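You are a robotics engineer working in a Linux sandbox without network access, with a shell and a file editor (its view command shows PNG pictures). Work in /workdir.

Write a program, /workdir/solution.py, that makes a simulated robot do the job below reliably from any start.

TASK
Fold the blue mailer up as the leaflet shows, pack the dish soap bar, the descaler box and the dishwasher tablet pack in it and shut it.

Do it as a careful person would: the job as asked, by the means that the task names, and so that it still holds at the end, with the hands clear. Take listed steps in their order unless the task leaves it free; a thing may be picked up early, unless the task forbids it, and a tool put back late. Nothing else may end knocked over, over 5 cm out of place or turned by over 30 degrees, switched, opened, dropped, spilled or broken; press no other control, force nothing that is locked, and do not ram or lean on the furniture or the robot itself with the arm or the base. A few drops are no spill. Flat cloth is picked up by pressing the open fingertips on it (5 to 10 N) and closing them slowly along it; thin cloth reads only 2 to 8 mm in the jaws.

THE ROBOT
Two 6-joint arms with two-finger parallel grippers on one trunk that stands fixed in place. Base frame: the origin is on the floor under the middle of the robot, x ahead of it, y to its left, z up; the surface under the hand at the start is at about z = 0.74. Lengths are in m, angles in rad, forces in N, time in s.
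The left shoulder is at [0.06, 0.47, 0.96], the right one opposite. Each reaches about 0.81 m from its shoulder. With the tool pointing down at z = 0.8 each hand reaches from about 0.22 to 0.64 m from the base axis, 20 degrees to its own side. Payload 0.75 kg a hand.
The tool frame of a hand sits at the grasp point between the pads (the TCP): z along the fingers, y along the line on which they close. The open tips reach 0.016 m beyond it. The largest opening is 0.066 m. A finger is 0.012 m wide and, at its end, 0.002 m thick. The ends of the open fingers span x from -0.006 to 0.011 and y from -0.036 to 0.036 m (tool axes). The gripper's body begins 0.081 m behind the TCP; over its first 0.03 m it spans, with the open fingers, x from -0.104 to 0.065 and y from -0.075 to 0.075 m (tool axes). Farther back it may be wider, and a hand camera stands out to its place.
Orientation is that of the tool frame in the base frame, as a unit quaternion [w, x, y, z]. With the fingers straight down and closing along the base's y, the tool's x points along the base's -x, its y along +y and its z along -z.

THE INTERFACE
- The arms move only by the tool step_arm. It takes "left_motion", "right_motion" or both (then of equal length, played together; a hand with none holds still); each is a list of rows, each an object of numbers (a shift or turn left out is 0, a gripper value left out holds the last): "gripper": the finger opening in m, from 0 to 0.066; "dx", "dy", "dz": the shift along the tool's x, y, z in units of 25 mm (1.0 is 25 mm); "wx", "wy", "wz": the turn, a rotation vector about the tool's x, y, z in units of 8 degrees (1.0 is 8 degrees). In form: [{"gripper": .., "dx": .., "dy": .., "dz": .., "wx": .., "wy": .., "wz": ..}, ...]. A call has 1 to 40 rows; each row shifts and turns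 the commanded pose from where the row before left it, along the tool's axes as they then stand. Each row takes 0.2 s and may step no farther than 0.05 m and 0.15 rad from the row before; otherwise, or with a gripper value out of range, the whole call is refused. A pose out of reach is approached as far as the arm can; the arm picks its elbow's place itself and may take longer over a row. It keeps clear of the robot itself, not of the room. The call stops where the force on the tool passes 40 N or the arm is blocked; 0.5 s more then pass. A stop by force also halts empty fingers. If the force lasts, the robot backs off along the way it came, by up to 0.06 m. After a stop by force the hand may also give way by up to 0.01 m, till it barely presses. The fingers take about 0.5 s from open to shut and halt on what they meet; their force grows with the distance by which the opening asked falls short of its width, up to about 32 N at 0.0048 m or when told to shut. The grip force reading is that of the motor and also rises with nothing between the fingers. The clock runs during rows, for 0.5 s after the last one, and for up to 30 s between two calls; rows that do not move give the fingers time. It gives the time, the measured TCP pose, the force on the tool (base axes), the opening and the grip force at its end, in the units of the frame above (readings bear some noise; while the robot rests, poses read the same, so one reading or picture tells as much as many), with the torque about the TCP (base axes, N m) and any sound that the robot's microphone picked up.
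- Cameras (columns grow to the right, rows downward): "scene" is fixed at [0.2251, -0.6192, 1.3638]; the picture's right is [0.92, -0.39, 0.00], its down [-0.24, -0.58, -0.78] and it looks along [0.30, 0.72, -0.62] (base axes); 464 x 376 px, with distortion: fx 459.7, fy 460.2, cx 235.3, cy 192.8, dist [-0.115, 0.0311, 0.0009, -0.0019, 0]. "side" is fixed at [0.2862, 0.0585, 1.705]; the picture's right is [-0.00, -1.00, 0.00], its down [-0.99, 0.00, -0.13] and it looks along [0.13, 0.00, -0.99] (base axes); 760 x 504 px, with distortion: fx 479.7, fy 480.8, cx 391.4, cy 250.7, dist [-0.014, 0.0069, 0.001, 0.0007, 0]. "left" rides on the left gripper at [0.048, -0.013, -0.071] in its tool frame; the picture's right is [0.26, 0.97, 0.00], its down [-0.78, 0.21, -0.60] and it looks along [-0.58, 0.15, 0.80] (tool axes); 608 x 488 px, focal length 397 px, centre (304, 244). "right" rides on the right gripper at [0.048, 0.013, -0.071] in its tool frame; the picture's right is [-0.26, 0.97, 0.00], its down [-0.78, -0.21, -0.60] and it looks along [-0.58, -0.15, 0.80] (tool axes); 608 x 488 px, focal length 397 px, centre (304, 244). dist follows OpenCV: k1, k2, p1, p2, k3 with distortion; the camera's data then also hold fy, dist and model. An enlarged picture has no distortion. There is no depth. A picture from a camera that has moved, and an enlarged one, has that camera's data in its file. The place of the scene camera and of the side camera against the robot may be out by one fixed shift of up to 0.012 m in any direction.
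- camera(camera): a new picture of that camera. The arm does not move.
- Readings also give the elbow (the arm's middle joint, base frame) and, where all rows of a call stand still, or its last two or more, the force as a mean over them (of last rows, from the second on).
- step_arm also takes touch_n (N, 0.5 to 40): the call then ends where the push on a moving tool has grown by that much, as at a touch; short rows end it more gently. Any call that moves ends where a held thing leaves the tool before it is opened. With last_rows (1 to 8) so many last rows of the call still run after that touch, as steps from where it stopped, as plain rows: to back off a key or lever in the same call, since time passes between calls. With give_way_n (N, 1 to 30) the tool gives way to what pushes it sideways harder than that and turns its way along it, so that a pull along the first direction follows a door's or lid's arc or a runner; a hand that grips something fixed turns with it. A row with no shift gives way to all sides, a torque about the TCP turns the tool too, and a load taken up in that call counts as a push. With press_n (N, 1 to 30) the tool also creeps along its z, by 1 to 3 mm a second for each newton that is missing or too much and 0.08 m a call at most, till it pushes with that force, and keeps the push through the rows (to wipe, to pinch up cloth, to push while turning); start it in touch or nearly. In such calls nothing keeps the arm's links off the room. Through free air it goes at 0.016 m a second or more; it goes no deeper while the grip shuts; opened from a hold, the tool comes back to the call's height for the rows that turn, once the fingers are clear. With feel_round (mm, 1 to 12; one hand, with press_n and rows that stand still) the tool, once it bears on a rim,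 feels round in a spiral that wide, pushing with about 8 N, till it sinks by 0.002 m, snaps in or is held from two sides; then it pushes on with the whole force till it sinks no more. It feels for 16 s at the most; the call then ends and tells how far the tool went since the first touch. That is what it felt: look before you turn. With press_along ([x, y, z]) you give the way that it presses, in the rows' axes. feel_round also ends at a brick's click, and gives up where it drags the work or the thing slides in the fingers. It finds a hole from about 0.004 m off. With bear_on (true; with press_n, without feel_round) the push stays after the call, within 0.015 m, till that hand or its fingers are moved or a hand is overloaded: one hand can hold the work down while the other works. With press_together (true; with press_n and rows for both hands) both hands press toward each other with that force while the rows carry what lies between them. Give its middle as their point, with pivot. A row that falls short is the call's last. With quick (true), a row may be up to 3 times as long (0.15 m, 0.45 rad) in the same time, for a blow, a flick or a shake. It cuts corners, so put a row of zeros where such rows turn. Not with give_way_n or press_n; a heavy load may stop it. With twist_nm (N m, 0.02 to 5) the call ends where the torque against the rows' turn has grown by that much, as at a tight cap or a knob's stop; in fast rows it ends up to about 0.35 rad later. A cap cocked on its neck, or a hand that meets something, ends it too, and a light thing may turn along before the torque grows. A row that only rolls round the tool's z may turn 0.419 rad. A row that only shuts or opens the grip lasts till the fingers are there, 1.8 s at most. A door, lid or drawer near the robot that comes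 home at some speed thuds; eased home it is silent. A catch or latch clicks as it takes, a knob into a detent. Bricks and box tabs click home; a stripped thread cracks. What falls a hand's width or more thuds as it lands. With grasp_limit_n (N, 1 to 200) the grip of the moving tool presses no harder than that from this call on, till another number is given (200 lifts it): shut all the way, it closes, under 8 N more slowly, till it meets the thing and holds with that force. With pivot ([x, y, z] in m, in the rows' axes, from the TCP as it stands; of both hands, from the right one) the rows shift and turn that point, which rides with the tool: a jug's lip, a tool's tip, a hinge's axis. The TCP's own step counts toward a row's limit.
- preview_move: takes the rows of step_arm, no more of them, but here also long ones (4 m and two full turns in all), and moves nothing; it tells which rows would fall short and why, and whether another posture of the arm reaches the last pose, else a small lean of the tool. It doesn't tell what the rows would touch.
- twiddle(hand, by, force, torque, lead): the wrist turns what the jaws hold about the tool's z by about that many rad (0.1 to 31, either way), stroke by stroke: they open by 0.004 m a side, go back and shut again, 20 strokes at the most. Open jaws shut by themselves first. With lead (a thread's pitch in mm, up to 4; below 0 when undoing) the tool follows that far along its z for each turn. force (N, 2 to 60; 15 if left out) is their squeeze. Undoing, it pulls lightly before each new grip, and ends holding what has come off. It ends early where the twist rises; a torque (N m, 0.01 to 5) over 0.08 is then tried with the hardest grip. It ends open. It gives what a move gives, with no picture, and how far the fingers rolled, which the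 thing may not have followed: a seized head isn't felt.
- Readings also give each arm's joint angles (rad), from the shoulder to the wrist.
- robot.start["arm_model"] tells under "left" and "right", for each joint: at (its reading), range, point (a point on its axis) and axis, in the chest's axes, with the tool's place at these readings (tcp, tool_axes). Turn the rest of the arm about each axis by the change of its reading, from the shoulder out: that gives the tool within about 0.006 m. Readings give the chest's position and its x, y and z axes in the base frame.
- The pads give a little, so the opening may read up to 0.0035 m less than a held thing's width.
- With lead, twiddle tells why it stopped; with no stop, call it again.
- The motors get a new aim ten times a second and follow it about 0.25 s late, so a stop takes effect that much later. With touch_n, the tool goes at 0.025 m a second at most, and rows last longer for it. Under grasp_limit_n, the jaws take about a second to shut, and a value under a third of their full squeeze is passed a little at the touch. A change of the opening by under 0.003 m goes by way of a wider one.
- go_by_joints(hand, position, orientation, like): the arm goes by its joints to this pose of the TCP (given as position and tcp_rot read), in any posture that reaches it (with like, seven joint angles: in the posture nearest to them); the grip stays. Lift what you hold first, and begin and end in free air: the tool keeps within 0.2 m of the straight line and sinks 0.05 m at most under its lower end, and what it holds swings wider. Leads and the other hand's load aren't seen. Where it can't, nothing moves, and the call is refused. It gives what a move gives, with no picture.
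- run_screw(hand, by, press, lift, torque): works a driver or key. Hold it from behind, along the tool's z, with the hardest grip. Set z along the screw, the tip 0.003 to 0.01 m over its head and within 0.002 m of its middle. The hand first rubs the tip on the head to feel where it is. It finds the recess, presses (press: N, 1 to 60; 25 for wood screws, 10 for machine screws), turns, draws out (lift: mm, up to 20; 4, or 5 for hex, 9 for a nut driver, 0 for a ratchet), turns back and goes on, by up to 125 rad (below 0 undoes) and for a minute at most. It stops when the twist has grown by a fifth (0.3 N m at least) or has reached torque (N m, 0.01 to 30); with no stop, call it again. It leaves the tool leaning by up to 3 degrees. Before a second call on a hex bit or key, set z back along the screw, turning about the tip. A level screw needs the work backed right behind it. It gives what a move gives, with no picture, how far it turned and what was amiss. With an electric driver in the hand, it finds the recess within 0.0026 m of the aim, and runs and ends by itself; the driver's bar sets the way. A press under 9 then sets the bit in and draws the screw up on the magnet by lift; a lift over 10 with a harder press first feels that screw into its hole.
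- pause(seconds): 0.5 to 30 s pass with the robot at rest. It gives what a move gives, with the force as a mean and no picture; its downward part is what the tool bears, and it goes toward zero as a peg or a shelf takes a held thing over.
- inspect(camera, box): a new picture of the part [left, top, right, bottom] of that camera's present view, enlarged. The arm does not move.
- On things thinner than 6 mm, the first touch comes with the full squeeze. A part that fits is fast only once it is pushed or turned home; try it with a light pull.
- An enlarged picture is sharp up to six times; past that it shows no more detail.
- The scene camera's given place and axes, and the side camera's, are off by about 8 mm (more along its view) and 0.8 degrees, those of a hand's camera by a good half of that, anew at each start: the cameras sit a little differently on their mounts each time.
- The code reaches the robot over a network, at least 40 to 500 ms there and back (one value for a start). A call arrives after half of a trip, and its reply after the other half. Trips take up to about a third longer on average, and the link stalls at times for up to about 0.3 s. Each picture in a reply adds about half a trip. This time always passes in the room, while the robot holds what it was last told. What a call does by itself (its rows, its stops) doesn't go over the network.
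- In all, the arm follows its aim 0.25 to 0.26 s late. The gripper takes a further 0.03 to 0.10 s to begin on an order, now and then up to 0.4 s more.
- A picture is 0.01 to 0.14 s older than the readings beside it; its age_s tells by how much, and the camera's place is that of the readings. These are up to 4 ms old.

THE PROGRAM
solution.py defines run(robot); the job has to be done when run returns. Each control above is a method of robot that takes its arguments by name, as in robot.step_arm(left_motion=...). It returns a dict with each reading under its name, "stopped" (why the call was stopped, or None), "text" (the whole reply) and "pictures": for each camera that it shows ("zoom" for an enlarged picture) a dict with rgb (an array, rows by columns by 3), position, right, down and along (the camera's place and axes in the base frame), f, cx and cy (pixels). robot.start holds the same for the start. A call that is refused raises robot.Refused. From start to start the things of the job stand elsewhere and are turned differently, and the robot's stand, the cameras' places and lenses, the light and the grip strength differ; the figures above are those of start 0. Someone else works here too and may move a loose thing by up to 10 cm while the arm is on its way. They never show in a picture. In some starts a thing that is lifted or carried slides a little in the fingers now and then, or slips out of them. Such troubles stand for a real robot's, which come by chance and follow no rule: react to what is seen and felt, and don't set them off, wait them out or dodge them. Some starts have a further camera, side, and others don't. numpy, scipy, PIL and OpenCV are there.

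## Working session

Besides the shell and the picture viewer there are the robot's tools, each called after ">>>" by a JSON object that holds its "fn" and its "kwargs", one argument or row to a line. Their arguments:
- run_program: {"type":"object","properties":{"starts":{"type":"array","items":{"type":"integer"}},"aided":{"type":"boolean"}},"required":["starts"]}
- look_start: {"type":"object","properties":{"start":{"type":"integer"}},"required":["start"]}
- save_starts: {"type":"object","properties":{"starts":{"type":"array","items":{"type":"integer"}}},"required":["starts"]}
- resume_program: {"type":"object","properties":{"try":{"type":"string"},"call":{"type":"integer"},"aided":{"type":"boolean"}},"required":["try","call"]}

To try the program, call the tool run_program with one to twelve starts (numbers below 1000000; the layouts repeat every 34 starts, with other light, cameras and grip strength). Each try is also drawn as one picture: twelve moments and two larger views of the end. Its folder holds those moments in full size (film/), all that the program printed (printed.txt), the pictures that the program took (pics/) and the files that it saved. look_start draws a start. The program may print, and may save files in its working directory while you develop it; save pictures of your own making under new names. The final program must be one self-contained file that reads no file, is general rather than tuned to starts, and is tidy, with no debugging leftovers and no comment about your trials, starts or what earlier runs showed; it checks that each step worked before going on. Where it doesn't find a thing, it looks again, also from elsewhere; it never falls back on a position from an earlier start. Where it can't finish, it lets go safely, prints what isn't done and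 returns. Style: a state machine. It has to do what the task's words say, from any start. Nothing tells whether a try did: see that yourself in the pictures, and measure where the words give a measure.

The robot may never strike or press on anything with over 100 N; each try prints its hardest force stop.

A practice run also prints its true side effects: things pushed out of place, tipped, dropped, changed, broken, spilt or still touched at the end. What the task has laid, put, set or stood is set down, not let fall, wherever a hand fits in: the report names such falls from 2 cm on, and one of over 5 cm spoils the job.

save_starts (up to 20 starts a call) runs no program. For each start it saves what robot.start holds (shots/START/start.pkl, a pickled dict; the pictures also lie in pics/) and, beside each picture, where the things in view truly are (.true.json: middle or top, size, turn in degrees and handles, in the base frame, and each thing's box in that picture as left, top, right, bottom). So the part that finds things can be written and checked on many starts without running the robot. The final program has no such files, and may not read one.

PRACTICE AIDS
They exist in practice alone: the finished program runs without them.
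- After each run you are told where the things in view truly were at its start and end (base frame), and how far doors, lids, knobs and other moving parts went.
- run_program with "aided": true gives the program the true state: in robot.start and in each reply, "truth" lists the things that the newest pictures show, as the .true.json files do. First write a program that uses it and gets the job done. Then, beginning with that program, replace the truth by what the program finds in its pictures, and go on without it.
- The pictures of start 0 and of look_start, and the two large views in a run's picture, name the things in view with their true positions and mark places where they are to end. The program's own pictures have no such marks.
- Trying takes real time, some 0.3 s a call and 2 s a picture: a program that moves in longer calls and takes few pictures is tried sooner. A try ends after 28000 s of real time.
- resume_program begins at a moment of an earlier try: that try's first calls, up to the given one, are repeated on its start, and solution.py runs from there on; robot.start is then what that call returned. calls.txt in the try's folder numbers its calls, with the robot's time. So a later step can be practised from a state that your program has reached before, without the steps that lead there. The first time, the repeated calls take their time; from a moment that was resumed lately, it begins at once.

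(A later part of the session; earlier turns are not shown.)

```bash
cd /workdir; cat dev/base.py dev/kin.py dev/arm.py
```

```text
import numpy as np, cv2, json, pickle, time
from scipy.spatial.transform import Rotation as Rot
HANDS=("left","right")
def unit(v):
    v=np.asarray(v,float); return v/np.linalg.norm(v)
def rotv(w): return Rot.from_rotvec(w).as_matrix()
def logr(R): return Rot.from_matrix(R).as_rotvec()
def pose(R,p):
    T=np.eye(4); T[:3,:3]=R; T[:3,3]=p; return T
def inv(T): return pose(T[:3,:3].T,-T[:3,:3].T@T[:3,3])
def read_pose(r,h):
    q=r[h+"_tcp_rot"]; return pose(Rot.from_quat([q[1],q[2],q[3],q[0]]).as_matrix(),r[h+"_position"])
def frame(z,x):
    z=unit(z); x=np.asarray(x,float); x=unit(x-z*(x@z)); return np.stack([x,np.cross(z,x),z],1)
def blend(A,B,s): return pose(A[:3,:3]@rotv(s*logr(A[:3,:3].T@B[:3,:3])),A[:3,3]+s*(B[:3,3]-A[:3,3]))
def line(A,B,step=0.03,turn=0.13):
    n=int(np.ceil(max(np.linalg.norm(B[:3,3]-A[:3,3])/step,np.linalg.norm(logr(A[:3,:3].T@B[:3,:3]))/turn,1)))
    return [blend(A,B,(i+1)/n) for i in range(n)]
class Raw:
    def __init__(s,robot):
        s.robot=robot; s.r=robot.start; s.cmd={h:read_pose(s.r,h) for h in HANDS}; s.log=[]
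    def play(s,paths,grip={},**kw):
        n=max(len(p) for p in paths.values()); rows={}
        for h,p in paths.items():
            p=list(p)+[p[-1]]*(n-len(p)); out=[]; A=s.cmd[h]
            for B in p:
                D=inv(A)@B; d=D[:3,3]/0.025; w=logr(D[:3,:3])/np.radians(8)
                out.append(dict(zip(("dx","dy","dz","wx","wy","wz"),map(float,[*d,*w])))); A=B
            if h in grip: out[0]["gripper"]=grip[h]
            rows[h+"_motion"]=out; s.cmd[h]=A
        for i in range(0,n,40):
            s.r=s.robot.step_arm(**{k:v[i:i+40] for k,v in rows.items()},**kw)
            if s.r["stopped"]: print("STOP",s.r["stopped"]); break
        s.log.append(dict(cmd=dict(s.cmd),r={k:v for k,v in s.r.items() if k!="pictures"}))
        return s.r
    def go(s,step=0.04,grip={},opts={},**t):
        return s.play({h:line(s.cmd[h],T,step) for h,T in t.items()},grip,**opts)
    def pic(s,cam,box=None):
        r=s.robot.camera(camera=cam) if box is None else s.robot.inspect(camera=cam,box=box)
        p=r["pictures"][cam if box is None else "zoom"]
        s.log.append(dict(cam=cam,pic=p,cmd=dict(s.cmd),r={k:v for k,v in s.r.items() if k!="pictures"},truth=r.get("truth")))
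        return p
    def save(s): pickle.dump(s.log,open("log.pkl","wb"))
def boxof(c,P,half):
    P=np.asarray(P)-c["position"]; z=P@c["along"]; u=P@c["right"]/z*c["f"]+c["cx"]; v=P@c["down"]/z*c["f"]+c["cy"]; k=half/z*c["f"]
    a=c["rgb"].shape[1]/c["rgb"].shape[0]
    return [int(u-k*a),int(v-k),int(u+k*a),int(v+k)]
class Kin:
    """Forward and inverse kinematics of one arm, from the model that the robot gives."""
    USED=[0,1,3,4,5,6]
    def __init__(s,start,hand):
        m=start["arm_model"][hand]; C=np.array(start["chest axes"],float).T; c=np.array(start["chest position"],float)
        pick=lambda k: np.array(m[k],float)[s.USED]
        s.at,s.range=pick("at"),pick("range")
        s.point=pick("point")@C.T+c; s.axis=pick("axis")@C.T; s.axis/=np.linalg.norm(s.axis,axis=1)[:,None]
        s.tool=pose(Rot.from_matrix(C@np.array(m["tool_axes"]).T).as_matrix(),C@m["tcp"]+c)
        s.K=np.array([[[0,-z,y],[z,0,-x],[-y,x,0]] for x,y,z in s.axis]); s.KK=s.K@s.K
    def chain(s,q):
        d=(q-s.at)[:,None,None]; Rs=np.eye(3)+np.sin(d)*s.K+(1-np.cos(d))*s.KK
        R,p=np.eye(3),np.zeros(3); pts=[]; axs=[]
        for Ri,c,a in zip(Rs,s.point,s.axis):
            pts.append(R@c+p); axs.append(R@a); p=p+R@(c-Ri@c); R=R@Ri
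        return pose(R,p)@s.tool,np.array(pts),np.array(axs)
    def fk(s,q): return s.chain(q)[0]
    def jac(s,q):
        T,pts,axs=s.chain(q); return T,np.vstack([np.cross(axs,T[:3,3]-pts).T,axs.T])
    def ik(s,T,q,n=30):
        q=np.array(q,float)
        for _ in range(n):
            A,J=s.jac(q); e=np.r_[T[:3,3]-A[:3,3],logr(T[:3,:3]@A[:3,:3].T)]
            if np.abs(e).max()<2e-5: break
            d=np.linalg.solve(J.T@J+1e-5*np.eye(6),J.T@e); q=q+d*min(1,0.4/np.abs(d).max())
        return q,np.abs(e).max()
    def margin(s,q): return min((q-s.range[:,0]).min(),(s.range[:,1]-q).min())
LAG=np.radians([0.25,0.27,0.24,0.12,0.15,0.3]); SAG=np.radians([0,1.0,0.98,3.5,0.7,0])
STIFF=np.array([45,265,227,12,60,12.])
class Arm:
    """One arm: what it reads, where it truly is and what it was last told."""
    def __init__(s,start,hand):
        s.hand=hand; s.kin=Kin(start,hand); s.off=np.zeros(6); s.gain=np.zeros(6); s.mount=np.eye(4); s.mid=np.radians([50,25,110,0,45,0])
        s.read(start); s.resync()
    def read(s,r):
        s.q,_=s.kin.ik(read_pose(r,s.hand),np.array(r[s.hand+"_joint angles"])[Kin.USED])
        s.force=np.array(r[s.hand+"_force"]); s.opening=r[s.hand+"_opening"]
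    def resync(s): s.qc=s.q.copy(); s.qd=s.q.copy(); s.side=np.zeros(6); s.trim=np.zeros(6); s.load=np.zeros(3)
    def real(s,q): return q+s.off+s.gain*(q-s.mid)
    def at(s,q): return s.kin.fk(s.real(q))
    @property
    def T(s): return s.at(s.q)
    @property
    def aim(s): return s.at(s.qd)
    def solve(s,T,q):
        r,e=s.kin.ik(T,s.real(q)); return (r-s.off+s.gain*s.mid)/(1+s.gain),e
    def joints(s,path):
        q=s.qd; out=[]
        for T in path:
            q,e=s.solve(T,q)
            if e>1e-3 or s.kin.margin(q)<0.03: raise RuntimeError(f"{s.hand} out of reach {np.round(T[:3,3],3)} {np.degrees(q).round()}")
            out.append(q)
        return out
    def order(s,q):
        T,pts,axs=s.kin.chain(q); lever=lambda p:np.cross(axs,p-pts)
        weight=0.6*lever(pts[2])[:,2]*(np.arange(6)<2)+1.12*lever(pts[4])[:,2]*(np.arange(6)<3)+lever(apply(T,[-0.05,0,-0.12]))[:,2]
        give=SAG*weight+lever(T[:3,3])@s.load/STIFF
        return q+give+s.side*(LAG+0.41*np.abs(SAG*weight)*(np.arange(6)<3))+s.trim
    def rows(s,qs,load=None):
        out=[]; f0=s.load; f1=f0 if load is None else np.asarray(load,float); A=s.kin.fk(s.qc)
        for i,q in enumerate(qs):
            s.side=np.clip(s.side+(q-s.qd)/0.002,-1,1); s.qd=q; s.load=f0+(f1-f0)*(i+1)/len(qs)
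            s.qc=s.order(q)
            B=s.kin.fk(s.qc); D=inv(A)@B; A=B
            out.append(dict(zip(("dx","dy","dz","wx","wy","wz"),map(float,[*D[:3,3]/0.025,*logr(D[:3,:3])/np.radians(8)]))))
        return out
def dense(qs,arm,step,turn):
    out=[]; a=arm.qd
    for b in qs:
        n=max(1,int(np.ceil(np.abs(b-a).max()/0.22)))
        while True:
            part=[a+(b-a)*i/n for i in range(n+1)]; Ts=[arm.kin.fk(q) for q in part]; Ds=[inv(A)@B for A,B in zip(Ts,Ts[1:])]
            over=max(max(np.linalg.norm(D[:3,3])/step,np.linalg.norm(logr(D[:3,:3]))/turn) for D in Ds)
            if over<=1.02: break
            n=max(n+1,int(n*over))
        out+=part[1:]; a=b
    return out
class Body:
    def __init__(s,robot):
        s.robot=robot; s.r=robot.start; s.arm={h:Arm(robot.start,h) for h in HANDS}; s.log=[]
    def take(s,r):
        s.r=r
        for a in s.arm.values(): a.read(r)
        for k in r:
            if "sound" in k or "hear" in k: print("SOUND",k,r[k])
    def run(s,qs,grip={},load={},step=0.03,turn=0.11,**kw):
        qs={h:dense(v,s.arm[h],step,turn) for h,v in qs.items()}; n=max(map(len,qs.values())); rows={}
        for h,v in qs.items():
            rows[h+"_motion"]=s.arm[h].rows(v+[v[-1]]*(n-len(v)),load.get(h))
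            if isinstance(grip.get(h),tuple):
                last,end=grip[h]
                for row,g in zip(rows[h+"_motion"],np.linspace(last,end,len(v)+1)[1:]):
                    if g==end or (abs(g-last)>=0.0032 and abs(g-end)>=0.0032): row["gripper"]=last=float(g)
            elif h in grip: rows[h+"_motion"][0]["gripper"]=grip[h]
        for i in range(0,n,40):
            s.take(s.robot.step_arm(**{k:v[i:i+40] for k,v in rows.items()},**kw))
            if s.r["stopped"]:
                print("STOP",s.r["stopped"])
                for a in s.arm.values(): a.resync()
                if "held thing" in s.r["stopped"]: break
                raise RuntimeError("stopped")
        s.log.append(dict(q={h:(a.q,a.qd,a.qc) for h,a in s.arm.items()},r={k:v for k,v in s.r.items() if k!="pictures"}))
    def move(s,paths,step=0.02,**kw):
        qs={}
        for h,p in paths.items():
            a=s.arm[h]; A=a.aim; full=[]
            for B in (p if isinstance(p,list) else [p]): full+=line(A,B,step,0.1); A=B
            qs[h]=a.joints(full)
        s.run(qs,**kw)
    def swing(s,targets,**kw):
        qs={}
        for h,T in targets.items():
            a=s.arm[h]; qs[h]=[best_joints(a,T)]
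        s.run(qs,**kw)
    def anchor(s,h,q):
        a=s.arm[h]; a.resync(); qc=a.order(q); T=a.kin.fk(qc); x,y,z,w=Rot.from_matrix(T[:3,:3]).as_quat()
        s.take(s.robot.go_by_joints(hand=h,position=list(map(float,T[:3,3])),orientation=[w,x,y,z],like=list(map(float,np.insert(qc,2,0)))))
        a.qc=qc; a.qd=q.copy()
    def learn(s,*hands):
        for h in hands:
            a=s.arm[h]; a.trim=a.trim+np.where(np.abs(a.side)>0.9,0.5*(a.qd-a.q),0)
    def settle(s,*hands,n=2,tol=0.001):
        for _ in range(n):
            todo=[h for h in hands if np.linalg.norm(s.arm[h].T[:3,3]-s.arm[h].aim[:3,3])>tol]
            if not todo: break
            for h in todo:
                a=s.arm[h]; e=a.qd-a.q; s.learn(h); a.side=np.where(np.abs(e)>0.001,np.sign(e),0)
            s.run({h:[s.arm[h].qd] for h in todo})
    def pic(s,cam,box=None,label=""):
        r=s.robot.camera(camera=cam) if box is None else s.robot.inspect(camera=cam,box=box)
        p=r["pictures"][cam if box is None else "zoom"]
        s.log.append(dict(cam=cam,pic=p,label=label,T={h:a.T for h,a in s.arm.items()},q={h:(a.q,a.qd,a.qc) for h,a in s.arm.items()},g={h:a.opening for h,a in s.arm.items()},truth=r.get("truth")))
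        return p
    def save(s): pickle.dump(s.log,open("log.pkl","wb"))
def best_joints(a,T):
    best=None
    for roll in (0,1.3,-1.3):
        for spin in (0,2,-2):
            q,e=a.solve(T,np.array([0.9,0.4,1.8,roll,0.9,spin]))
            if q[4]<0: q=q+[0,0,0,np.pi,-2*q[4],np.pi]
            q[[3,5]]=(q[[3,5]]+np.pi)%(2*np.pi)-np.pi; q,e=a.solve(T,q)
            if e<1e-3 and a.kin.margin(q)>0.03: return q
    raise RuntimeError(f"{a.hand} cannot reach {np.round(T[:3,3],3)} {np.degrees(q).round()}")
TIP=np.array([0.0035,0,0.016])
def tool(tip,z,x,dy=0.0):
    """Tool pose with the fingertip (dy to the side, for an open hand) at tip; mm."""
    R=frame(z,x); return pose(R,np.asarray(tip,float)/1000-R@(TIP+[0,dy/1000,0]))
def sd(a): return np.sin(np.radians(a))
def cd(a): return np.cos(np.radians(a))
```

```bash
cd /workdir; cat dev/x.py
```

```text
np.set_printoptions(precision=1,suppress=True,linewidth=200)
class X(Body):
    dyl=0
    def __init__(s,robot):
        super().__init__(robot)
        s.arm["left"].off=np.radians([-1.0,-0.1,0.1,2.0,0.4,-2.6]); s.arm["right"].off=np.radians([-0.2,0.2,-0.4,0.2,0.7,-4.2])
        s.W=pose(rotv([0,0,YAW22]),[*C22,0.74]); s.cams=pickle.loads(CAMS)
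    def tip(s,h,dy=0): return apply(inv(s.W)@s.arm[h].T,TIP+[0,dy/1000,0])*1000
    def snap(s,label,P=(0,0,30),half=130,cam="side",dy=0):
        c=s.cams[cam]; box=boxof(c,apply(s.W,np.array(P)/1000),half/1000); s.pic(cam,box,label); s.say(label,s.log[-1]["truth"],dy)
    def say(s,label,truth=None,dy=0):
        o=[]
        for t in truth or []:
            n=t["name"][12:]
            if t["name"]=="blue mailer": o.insert(0,"M%s y%d t%d"%(np.round(apply(inv(s.W),t["centre"])*1000).astype(int),t["yaw"]+90,t["tilt"]))
            elif "now" in t and abs(t["now"])>=1.5: o.append(n.replace("left ","L").replace("right ","R").replace(" wall","").replace("wall ","").replace("lid wing","wing")+"=%.0f"%t["now"])
        f=lambda v:" ".join("%.0f"%u for u in v)
        print(label,"L",f(s.tip("left",s.dyl)),"/",f(s.arm["left"].force),"R",f(s.tip("right",dy)),"/",f(s.arm["right"].force),"|"," ".join(sorted(o)))
    def mv(s,step=0.02,grip={},load={},opts={},**p): s.move({h:[s.W@T for T in (v if isinstance(v,list) else [v])] for h,v in p.items()},step,grip=grip,load=load,**opts)
    def sw(s,grip={},**p): s.swing({h:s.W@T for h,T in p.items()},grip=grip)
def grab(b,T,f=8,g=None):
    """put hands down (tool poses by height) and press"""
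    b.sw(grip={h:0 if g is None else g for h in T},**{h:t(50) for h,t in T.items()}); b.learn(*T)
    b.mv(**{h:t(9) for h,t in T.items()}); b.settle(*T,n=1); b.mv(step=0.003,**{h:t(2.8) for h,t in T.items()})
    b.mv(load={h:[0,0,-f] for h in T},**{h:t(2.8) for h,t in T.items()})
def release(b,*hands,up=50):
    b.move({h:b.arm[h].aim for h in hands},load={h:[0,0,0] for h in hands}); b.move({h:pose(np.eye(3),[0,0,up/1000])@b.arm[h].aim for h in hands})
DRY=False
def rehome(b):
    if DRY and b.W[0,3]<0.33: b.W=pose(np.eye(3),[0.365,0.025,0.74])
    b.pic("side",boxof(b.cams["side"],b.W[:3,3],0.15),"rehome"); t=[t for t in b.log.pop()["truth"] or [] if t["name"]=="blue mailer"]
    if t: b.W=pose(rotv([0,0,np.radians(t[0]["yaw"]+90)]),[*t[0]["centre"][:2],0.74]); print("home",t[0]["centre"],t[0]["yaw"])
def lean(k,t): return [0,-k*sd(t),-cd(t)]
def run(robot):
    b=X(robot)
    try: go(b)
    finally: b.save()
class Count:
    def __init__(s,robot,n): s._r=robot; s.n=n; s.start=robot.start; s.Refused=robot.Refused
    def __getattr__(s,k):
        f=getattr(s._r,k)
        def g(*a,**kw): s.n+=1; return f(*a,**kw)
        return g
def freeze(b):
    d={k:v for k,v in b.__dict__.items() if k not in("robot","log","r","arm","cams")}
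    return pickle.dumps((b.robot.n,d,{h:{k:v for k,v in a.__dict__.items() if k!="kin"} for h,a in b.arm.items()}))
def run(robot):
    robot=Count(robot,0); st=robot.start
    if STATE: robot.start={**pickle.loads(START0),**{k:v for k,v in st.items() if k!="arm_model"}}
    b=X(robot); marks={}
    if STATE:
        robot.n,d,arms=pickle.loads(STATE); b.__dict__.update(d)
        for h in HANDS: b.arm[h].__dict__.update(arms[h])
    try:
        for f in STEPS[FIRST:]:
            marks[f.__name__]=freeze(b); f(b)
        marks["end"]=freeze(b)
    except RuntimeError as e: print("ERR",e)
    finally:
        b.save(); pickle.dump(marks,open("marks.pkl","wb")); print("marks",{k:pickle.loads(v)[0] for k,v in marks.items()})
HAND={1:"left",-1:"right"}
def side(k,x,u,z,e,g=66,az=0,roll=0,flip=1):
    """hand of side k, pointing inward at elevation e; the lower fingertip at (x,k*u,z)"""
    d=[sd(az)*cd(e),-k*cd(az)*cd(e),-sd(e)]; R=frame(d,[-flip,0,0])@rotv([0,0,np.radians(k*roll)])
    return tool([x,k*u,z],d,R[:,0],k*flip*g/2)
def span(k,x,u,z,t): return tool([x,k*u,z+5*sd(t)],lean(k,t),[0,k,0])
def go1(b,k,path,load=None,g=None,step=0.02,**kw):
    h=HAND[k]; b.mv(step=step,grip={} if g is None else {h:tuple(v/1000 for v in g) if isinstance(g,tuple) else g/1000},load={} if load is None else {h:load},opts=kw,**{h:path})
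def sw1(b,k,T,g=None): h=HAND[k]; b.sw(grip={} if g is None else {h:g/1000},**{h:T}); b.learn(h)
def hold2(b,k,x,u,t,f): grab(b,{HAND[k]:lambda z:span(k,x,u,z,t)},f,0.066)
def look(b,label,k=-1,P=(0,0,40),half=170,g=66,cam="side"):
    b.dyl=g/2 if k==1 else 0; b.snap(label,P,half,cam,dy=-g/2 if k==-1 else 0)
def truth_of(b,name,P):
    b.pic("side",boxof(b.cams["side"],P,0.12)); t=[t for t in b.log.pop()["truth"] or [] if t["name"]==name]
    return t[0] if t else dict(centre=P,yaw=0)
def carry(b,k,name,P,to,yaw):
    t=truth_of(b,name,P); h=HAND[k]; a=t["yaw"]%180+90
    def at(p,a,z): return pose(frame([0,0,-1],[cd(a),sd(a),0]),[p[0],p[1],0.74+z/1000])
    a=(a+90-180+k*-40+90)%180-90+180+k*40
    b.swing({h:at(t["centre"],a,80)},grip={h:0.066}); b.learn(h); b.move({h:at(t["centre"],a,19)}); b.move({h:b.arm[h].aim},grip={h:0.0})
    b.move({h:[at(t["centre"],a,70),at(to,yaw,70),at(to,yaw,20)]}); b.move({h:b.arm[h].aim},grip={h:0.066}); b.move({h:at(to,yaw,90)})
def pry(b,k,x,hinge,r,peak=38,e=33,N=7,name=""):
    h=HAND[k]; u=hinge+r; tip=lambda:b.tip(h,k*33)*[1,k,1]; go1(b,k,side(k,x,u+8,8,e)); b.settle(h)
    for attempt in range(4):
        go1(b,k,[side(k,x,u+6,4,e),side(k,x,u+4,1,e)],step=0.003); go1(b,k,side(k,x,u+4,1,e),load=[0,0,-3]); p0=tip(); go1(b,k,[side(k,x,u,1,e)]*2,load=[0,-k*N,-3])
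        p=tip(); f=b.arm[h].force; at=lambda a:side(k,x,p[1]-r+r*cd(a),0.8+r*sd(a),e)
        go1(b,k,[at(peak*i/5) for i in (1,2,3,4,5)],load=[0,-k*N*0.6*cd(peak),-N*0.6*sd(peak)+1]); p1=tip(); f1=b.arm[h].force; look(b,"pried",k)
        go1(b,k,[side(k,x,u+5,r*sd(peak)*0.8,e),side(k,x,u+12,10,e),side(k,x,u+9,5,e)],load=[0,0,0]); b.pic(h,label="before")
        go1(b,k,side(k,x,u-12,5,e),step=0.005); p2=tip(); print("  down",p0,"push",p,f,"top",p1,f1,"probe",p2,b.arm[h].force); b.pic(h,label="probe")
        if DRY or angle(b,name)>8: return
        go1(b,k,side(k,x,u+8,8,e))
    raise RuntimeError("no lift")
def holdB(x,t): return lambda z:tool([x,0,z+5*sd(t)],[sd(t),0,-cd(t)],[1,0,0])
def ready(b):
    for k in (1,-1): h=HAND[k]; b.anchor(h,best_joints(b.arm[h],b.W@span(k,0,130,120,20)))
def drag(b):
    at=lambda dx:{HAND[k]:(lambda z,k=k:span(k,dx,130,z,20)) for k in (1,-1)}
    grab(b,at(0),6,0.066); b.mv(step=0.015,**{h:t(2.8) for h,t in at(60).items()}); release(b,*HANDS,up=80); b.mv(**{h:pose(np.eye(3),[0,0.08*k,0.1])@at(60)[h](50) for k,h in HAND.items()}); rehome(b)
def park(b):
    carry(b,-1,"dishwasher tablet pack",[0.476,-0.189,0.748],[0.26,-0.30],180)
def wedge(b,k,s,r,hinge,end,peak,f,e=33,N=5):
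    h=HAND[k]; at=lambda a,u:side(k,s*(45.5+r*cd(a)+4*sd(a)),u,0.5+r*sd(a),e); tip=lambda:b.tip(h,k*33)*[1,k,1]
    go1(b,k,[at(4,end-20),at(3,hinge+6)],step=0.007,load=[0,-k*2,0])
    go1(b,k,[at(2,hinge),at(2,hinge-4),at(2,hinge-5)],load=[0,-k*N,0]); look(b,"wedged",k)
    go1(b,k,[at(4,hinge-5),at(6,hinge-6)],load=[0,-k*3,f])
    go1(b,k,[at(a,hinge-6) for a in np.arange(10,peak+1,10)],load=[-s*f*sd(peak),0,f*cd(peak)]); b.take(b.robot.pause(seconds=3)); look(b,"heaved",k)
    go1(b,k,[at(a,hinge-6) for a in np.arange(peak-10,peak/2-15,-10)],load=[0,0,0]); go1(b,k,at(peak/2-14,end+25)); look(b,"off",k)
def hold3(b,k,T,f,g=66):
    h=HAND[k]; a=b.arm[h]
    if a.load[2]<-1: b.move({h:a.aim},load={h:[0,0,0]}); b.move({h:pose(np.eye(3),[0,0,0.012])@a.aim})
    up=pose(np.eye(3),[0,0,max(0,0.74+0.04-a.aim[2,3])])@a.aim; near=np.linalg.norm(a.aim[:3,3]-(b.W@T(0))[:3,3])<0.06
    if near: b.move({h:[up,b.W@T(25)]},grip={h:g/1000})
    else:
        b.move({h:pose(np.eye(3),[0,0,max(0,0.74+0.11-a.aim[2,3])])@a.aim}); sw1(b,k,T(95),g)
    go1(b,k,T(9)); b.settle(h,n=1); go1(b,k,T(2.8),step=0.003); go1(b,k,T(2.8),load=[0,0,-f])
def hB(k,x,u,t): return lambda z:tool([x,k*u,z+5*sd(t)],[sd(t),0,-cd(t)],[1,0,0])
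def hC(k,x,u,t): return lambda z:span(k,x,u,z,t)
def stroke(b,k,s,R,a0,a1,f,e0,g=0,wait=4):
    def at(a,u=None):
        r=np.interp(a,[30,140],R); e=np.interp(a,[90,150],[e0,40 if g==0 else e0]); d=1+5*sd(a)
        return side(k,s*(45.5+r*cd(a)+d*sd(a)),np.interp(a,[40,100],[73,64]) if u is None else u,1.4+r*sd(a)-d*cd(a),e,g)
    go1(b,k,at(a0,150),g=g); go1(b,k,at(a0))
    go1(b,k,[at(a) for a in np.arange(a0+10,91,10)],load=[-s*f,0,0]); look(b,"mid",k,g=g)
    go1(b,k,[at(a) for a in np.linspace(100,a1,5)],load=[-s*f*sd(a1),0,f*cd(a1)]); b.take(b.robot.pause(seconds=wait)); look(b,"peak",k,g=g)
    go1(b,k,[at(a) for a in np.arange(a1-10,a1*0.55-25,-10)],load=[0,0,0],step=0.03); go1(b,k,at(a1*0.55-20,150)); look(b,"off",k,g=g)
def push_front(b,k,a0,a1,t=8,wait=4):
    h=HAND[k]; r=53
    def at(a,up=0): d=2+4*sd(a); return tool([-(45.5+r*cd(a)+d*sd(a)),0,1.4+r*sd(a)-d*cd(a)+up],[sd(t),0,-cd(t)],[-1,0,0])
    b.move({h:pose(np.eye(3),[0,0,0.08])@b.arm[h].aim}); sw1(b,k,at(a0-25,70),66); go1(b,k,at(a0-25))
    go1(b,k,[at(a) for a in np.arange(a0-15,91,10)],load=[3,0,0]); look(b,"mid",k,g=0)
    go1(b,k,[at(a) for a in np.linspace(100,a1,5)],load=[3*sd(a1),0,3*cd(a1)-1]); b.take(b.robot.pause(seconds=wait)); look(b,"peak",k,g=0)
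    go1(b,k,[at(a) for a in np.arange(a1-10,55,-10)],load=[0,0,0],step=0.03); go1(b,k,at(60,70)); look(b,"off",k,g=0)
def angle(b,name,P=(0,0,30)):
    for cam in ("side","scene"):
        b.pic(cam,boxof(b.cams[cam],apply(b.W,np.array(P)/1000),0.15)); T=b.log.pop()["truth"] or []
        t=[t["now"] for t in T if t["name"]=="blue mailer "+name]
        if t: return t[0]
def roll_back(b,k,a0,a1,r=172,wait=4):
    h=HAND[k]
    def at(a,u=52,be=0):
        rad=np.array([cd(a),0,sd(a)]); return tool(np.array([45.5,k*u,1.4])+r*rad,np.array([0,-k*cd(be),0])-sd(be)*rad,rad)
    b.move({h:pose(np.eye(3),[0,k*0.03,0.09])@b.arm[h].aim}); sw1(b,k,at(a0+4,165),66); go1(b,k,at(a0+2)); go1(b,k,[at(a0+2)]*2,g=0); look(b,"gripped",k,g=0); print(b.arm[h].opening)
    go1(b,k,[at(a) for a in np.linspace(a0+6,90,10)],step=0.03); look(b,"mid",k,g=0)
    go1(b,k,[at(a) for a in np.linspace(96,a1,9)],step=0.03); b.take(b.robot.pause(seconds=wait)); look(b,"peak",k,g=0)
    go1(b,k,[at(a) for a in np.linspace(a1-6,84,10)],step=0.03); go1(b,k,[at(84)]*2,g=66); go1(b,k,at(84,165)); look(b,"off",k,g=0)
def shift(b,k,T,x,y,yaw,f):
    """with the hand holding lightly at T, drag the blank to a new pose and press"""
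    h=HAND[k]; W=pose(rotv([0,0,np.radians(yaw)]),[x,y,0.74]); n=int(max(abs(np.degrees(logr(W[:3,:3].T@b.W[:3,:3])[2]))/3,np.linalg.norm(W[:3,3]-b.W[:3,3])/0.015))+1
    b.move({h:[blend(b.W,W,(i+1)/n)@T(2.8) for i in range(n)]}); b.W=W; go1(b,k,T(2.8),load=[0,0,-f])
def err(b,h): a=b.arm[h]; return (b.W[:3,:3].T@(apply(a.T,TIP)-apply(a.aim,TIP)))*1000

def up(b,k,z,dy=0): h=HAND[k]; b.move({h:pose(np.eye(3),[0,k*dy/1000,z/1000])@b.arm[h].aim})
def unload(b,k): h=HAND[k]; b.move({h:b.arm[h].aim},load={h:[0,0,0]})
def front_pinch(k,a,u=35,t=42,r=25,dz=0):
    w=np.array([-cd(a),0,sd(a)]); y=np.array([0,k,0.]); return tool(np.array([-45.55,0,1.4+dz])+r*w+u*y,-cd(t)*w-sd(t)*y,y)
def ear_sweep(b,k,s,a,end=150,e=45,rw=22,rho=32,wait=3):
    w=np.array([s*cd(a),0,sd(a)]); n=np.array([-s*sd(a),0,cd(a)]); y=np.array([0,k,0.])
    def at(f,dz=0):
        p=np.array([s*45.55,k*79.9,1.4+dz])+rw*w+rho*(cd(f)*y+sd(f)*n)-4*(-sd(f)*y+cd(f)*n)
        return side(k,p[0],k*p[1],p[2],e,0,flip=-s)
    T=at(-25); sw1(b,k,pose(np.eye(3),[0,k*0.05,0.06])@T,0); go1(b,k,T)
    go1(b,k,[at(f) for f in np.linspace(-10,end,14)]); b.take(b.robot.pause(seconds=wait)); look(b,"ear peak",k,g=0)
    go1(b,k,[at(f) for f in np.linspace(end-15,60,7)]); go1(b,k,pose(np.eye(3),[0,k*0.06,0.03])@at(60)); look(b,"ear off",k,g=0)
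def jaw(k,u,z,e,g,inner,x=0):
    """hand in the y-z plane, housing to the front; the inner or the outer fingertip at (u,z)"""
    return side(k,x,u,z,e,-g if inner else g,flip=-1)
arc=lambda a,r=116:(83.3+r*cd(a)+2*sd(a),1.4+r*sd(a)-2*cd(a))
over=lambda a,r=50:(81.5-r*sd(a)+2*cd(a),66+r*cd(a)+2*sd(a))
def flap1(b,k,x=0):
    go1(b,k,[jaw(k,*arc(a),33,66,0,x) for a in np.linspace(8,45,6)])
    go1(b,k,[jaw(k,*arc(a),33,66,0,x) for a in np.linspace(52,88,6)])
    go1(b,k,[jaw(k,*over(a),33,66,0,x) for a in np.linspace(10,70,5)])
    go1(b,k,[jaw(k,*over(a),33,66,0,x) for a in np.linspace(55,10,4)]+[jaw(k,*arc(a),33,66,0,x) for a in (80,70,60)]+[jaw(k,190,110,33,66,0,x)],step=0.03); look(b,"off",k)
def inner(a,r):
    """point on the outer face of the inner wall, rolled over by a, r from its crease"""
    t=np.interp(a,[0,60,120,165,180],[0,48,88,84,72]); return 83.3-6.85*sd(t)-r*sd(a)+2*cd(a),64.4+6.85*cd(t)+r*cd(a)+2*sd(a)
def flap2(b,k,x=0):
    sw1(b,k,jaw(k,172,116,68,66,1,x),66)
    go1(b,k,[jaw(k,*arc(a,121),68,66,1,x) for a in np.linspace(55,88,5)]+[jaw(k,*inner(75*s,53),68+12*s,66,1,x) for s in np.linspace(0,1,7)[1:]])
    go1(b,k,[jaw(k,*inner(75+45*s,54),80+10*s,66,1,x) for s in np.linspace(0,1,7)[1:]]); look(b,"o120",k,g=-66)
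def flap3(b,k,x=0):
    h=HAND[k]; P=[inner(a,54) for a in (120,126,132,138,144,150,156,162)]; G=np.linspace(66,30,8)
    go1(b,k,[jaw(k,*p,90,g,1,x) for p,g in zip(P[1:],G[1:])],g=(66,30)); look(b,"g30",k,g=-30)
    for attempt in range(3):
        go1(b,k,[jaw(k,75,12,90,10,1,x)]*2,g=0,load=[0,0,0],grasp_limit_n=200); look(b,"shut",k,g=-10); print(b.arm[h].opening,b.r["right_gripper_force"]); heard=b.r.get("heard")
        for z,f in ((10,8),(7,13)):
            if heard: break
            go1(b,k,[jaw(k,75,z,90,10,1,x)]*2,g=0,load=[0,0,-f],grasp_limit_n=10); heard=b.r.get("heard"); look(b,"push",k,g=-10)
        if heard: break
        go1(b,k,[jaw(k,73,12,90,16,1,x)]*2,g=16,load=[0,0,0])
    b.move({h:b.arm[h].T},load={h:[0,0,-5]},grip={h:0.0},grasp_limit_n=200)
def turned(T,w,dy=0): R=rotv(np.radians(w)); p=apply(T,TIP+[0,dy/1000,0]); return pose(R,p-R@p)@T
def hD(k,x,u,tx,ty): return lambda z:tool([x,k*u,z+5*sd(ty)],[sd(tx),-k*sd(ty),-cd(tx)*cd(ty)],[0,k,0])
def heave_pose(k,s,a,u,r=50,e=33,roll=0): return turned(side(k,s*(45.5+r*cd(a)+4*sd(a)),u,0.5+r*sd(a),e),[0,-s*roll*a,0],k*33)
def ear_pose(k,s,a,f,e,rw,rho=32,az=0,flip=-1,off=4):
    w=np.array([s*cd(a),0,sd(a)]); n=np.array([-s*sd(a),0,cd(a)]); y=np.array([0,k,0.])
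    p=np.array([s*45.55,k*79.9,1.4])+rw*w+rho*(cd(f)*y+sd(f)*n)-off*(-sd(f)*y+cd(f)*n)
    return side(k,p[0],k*p[1],p[2],e,0,az=az,flip=flip)
def jawflip(k,u,z,e,g,inner,x=0,flip=-1): return side(k,x,u,z,e,-g if inner else g,flip=flip)
```

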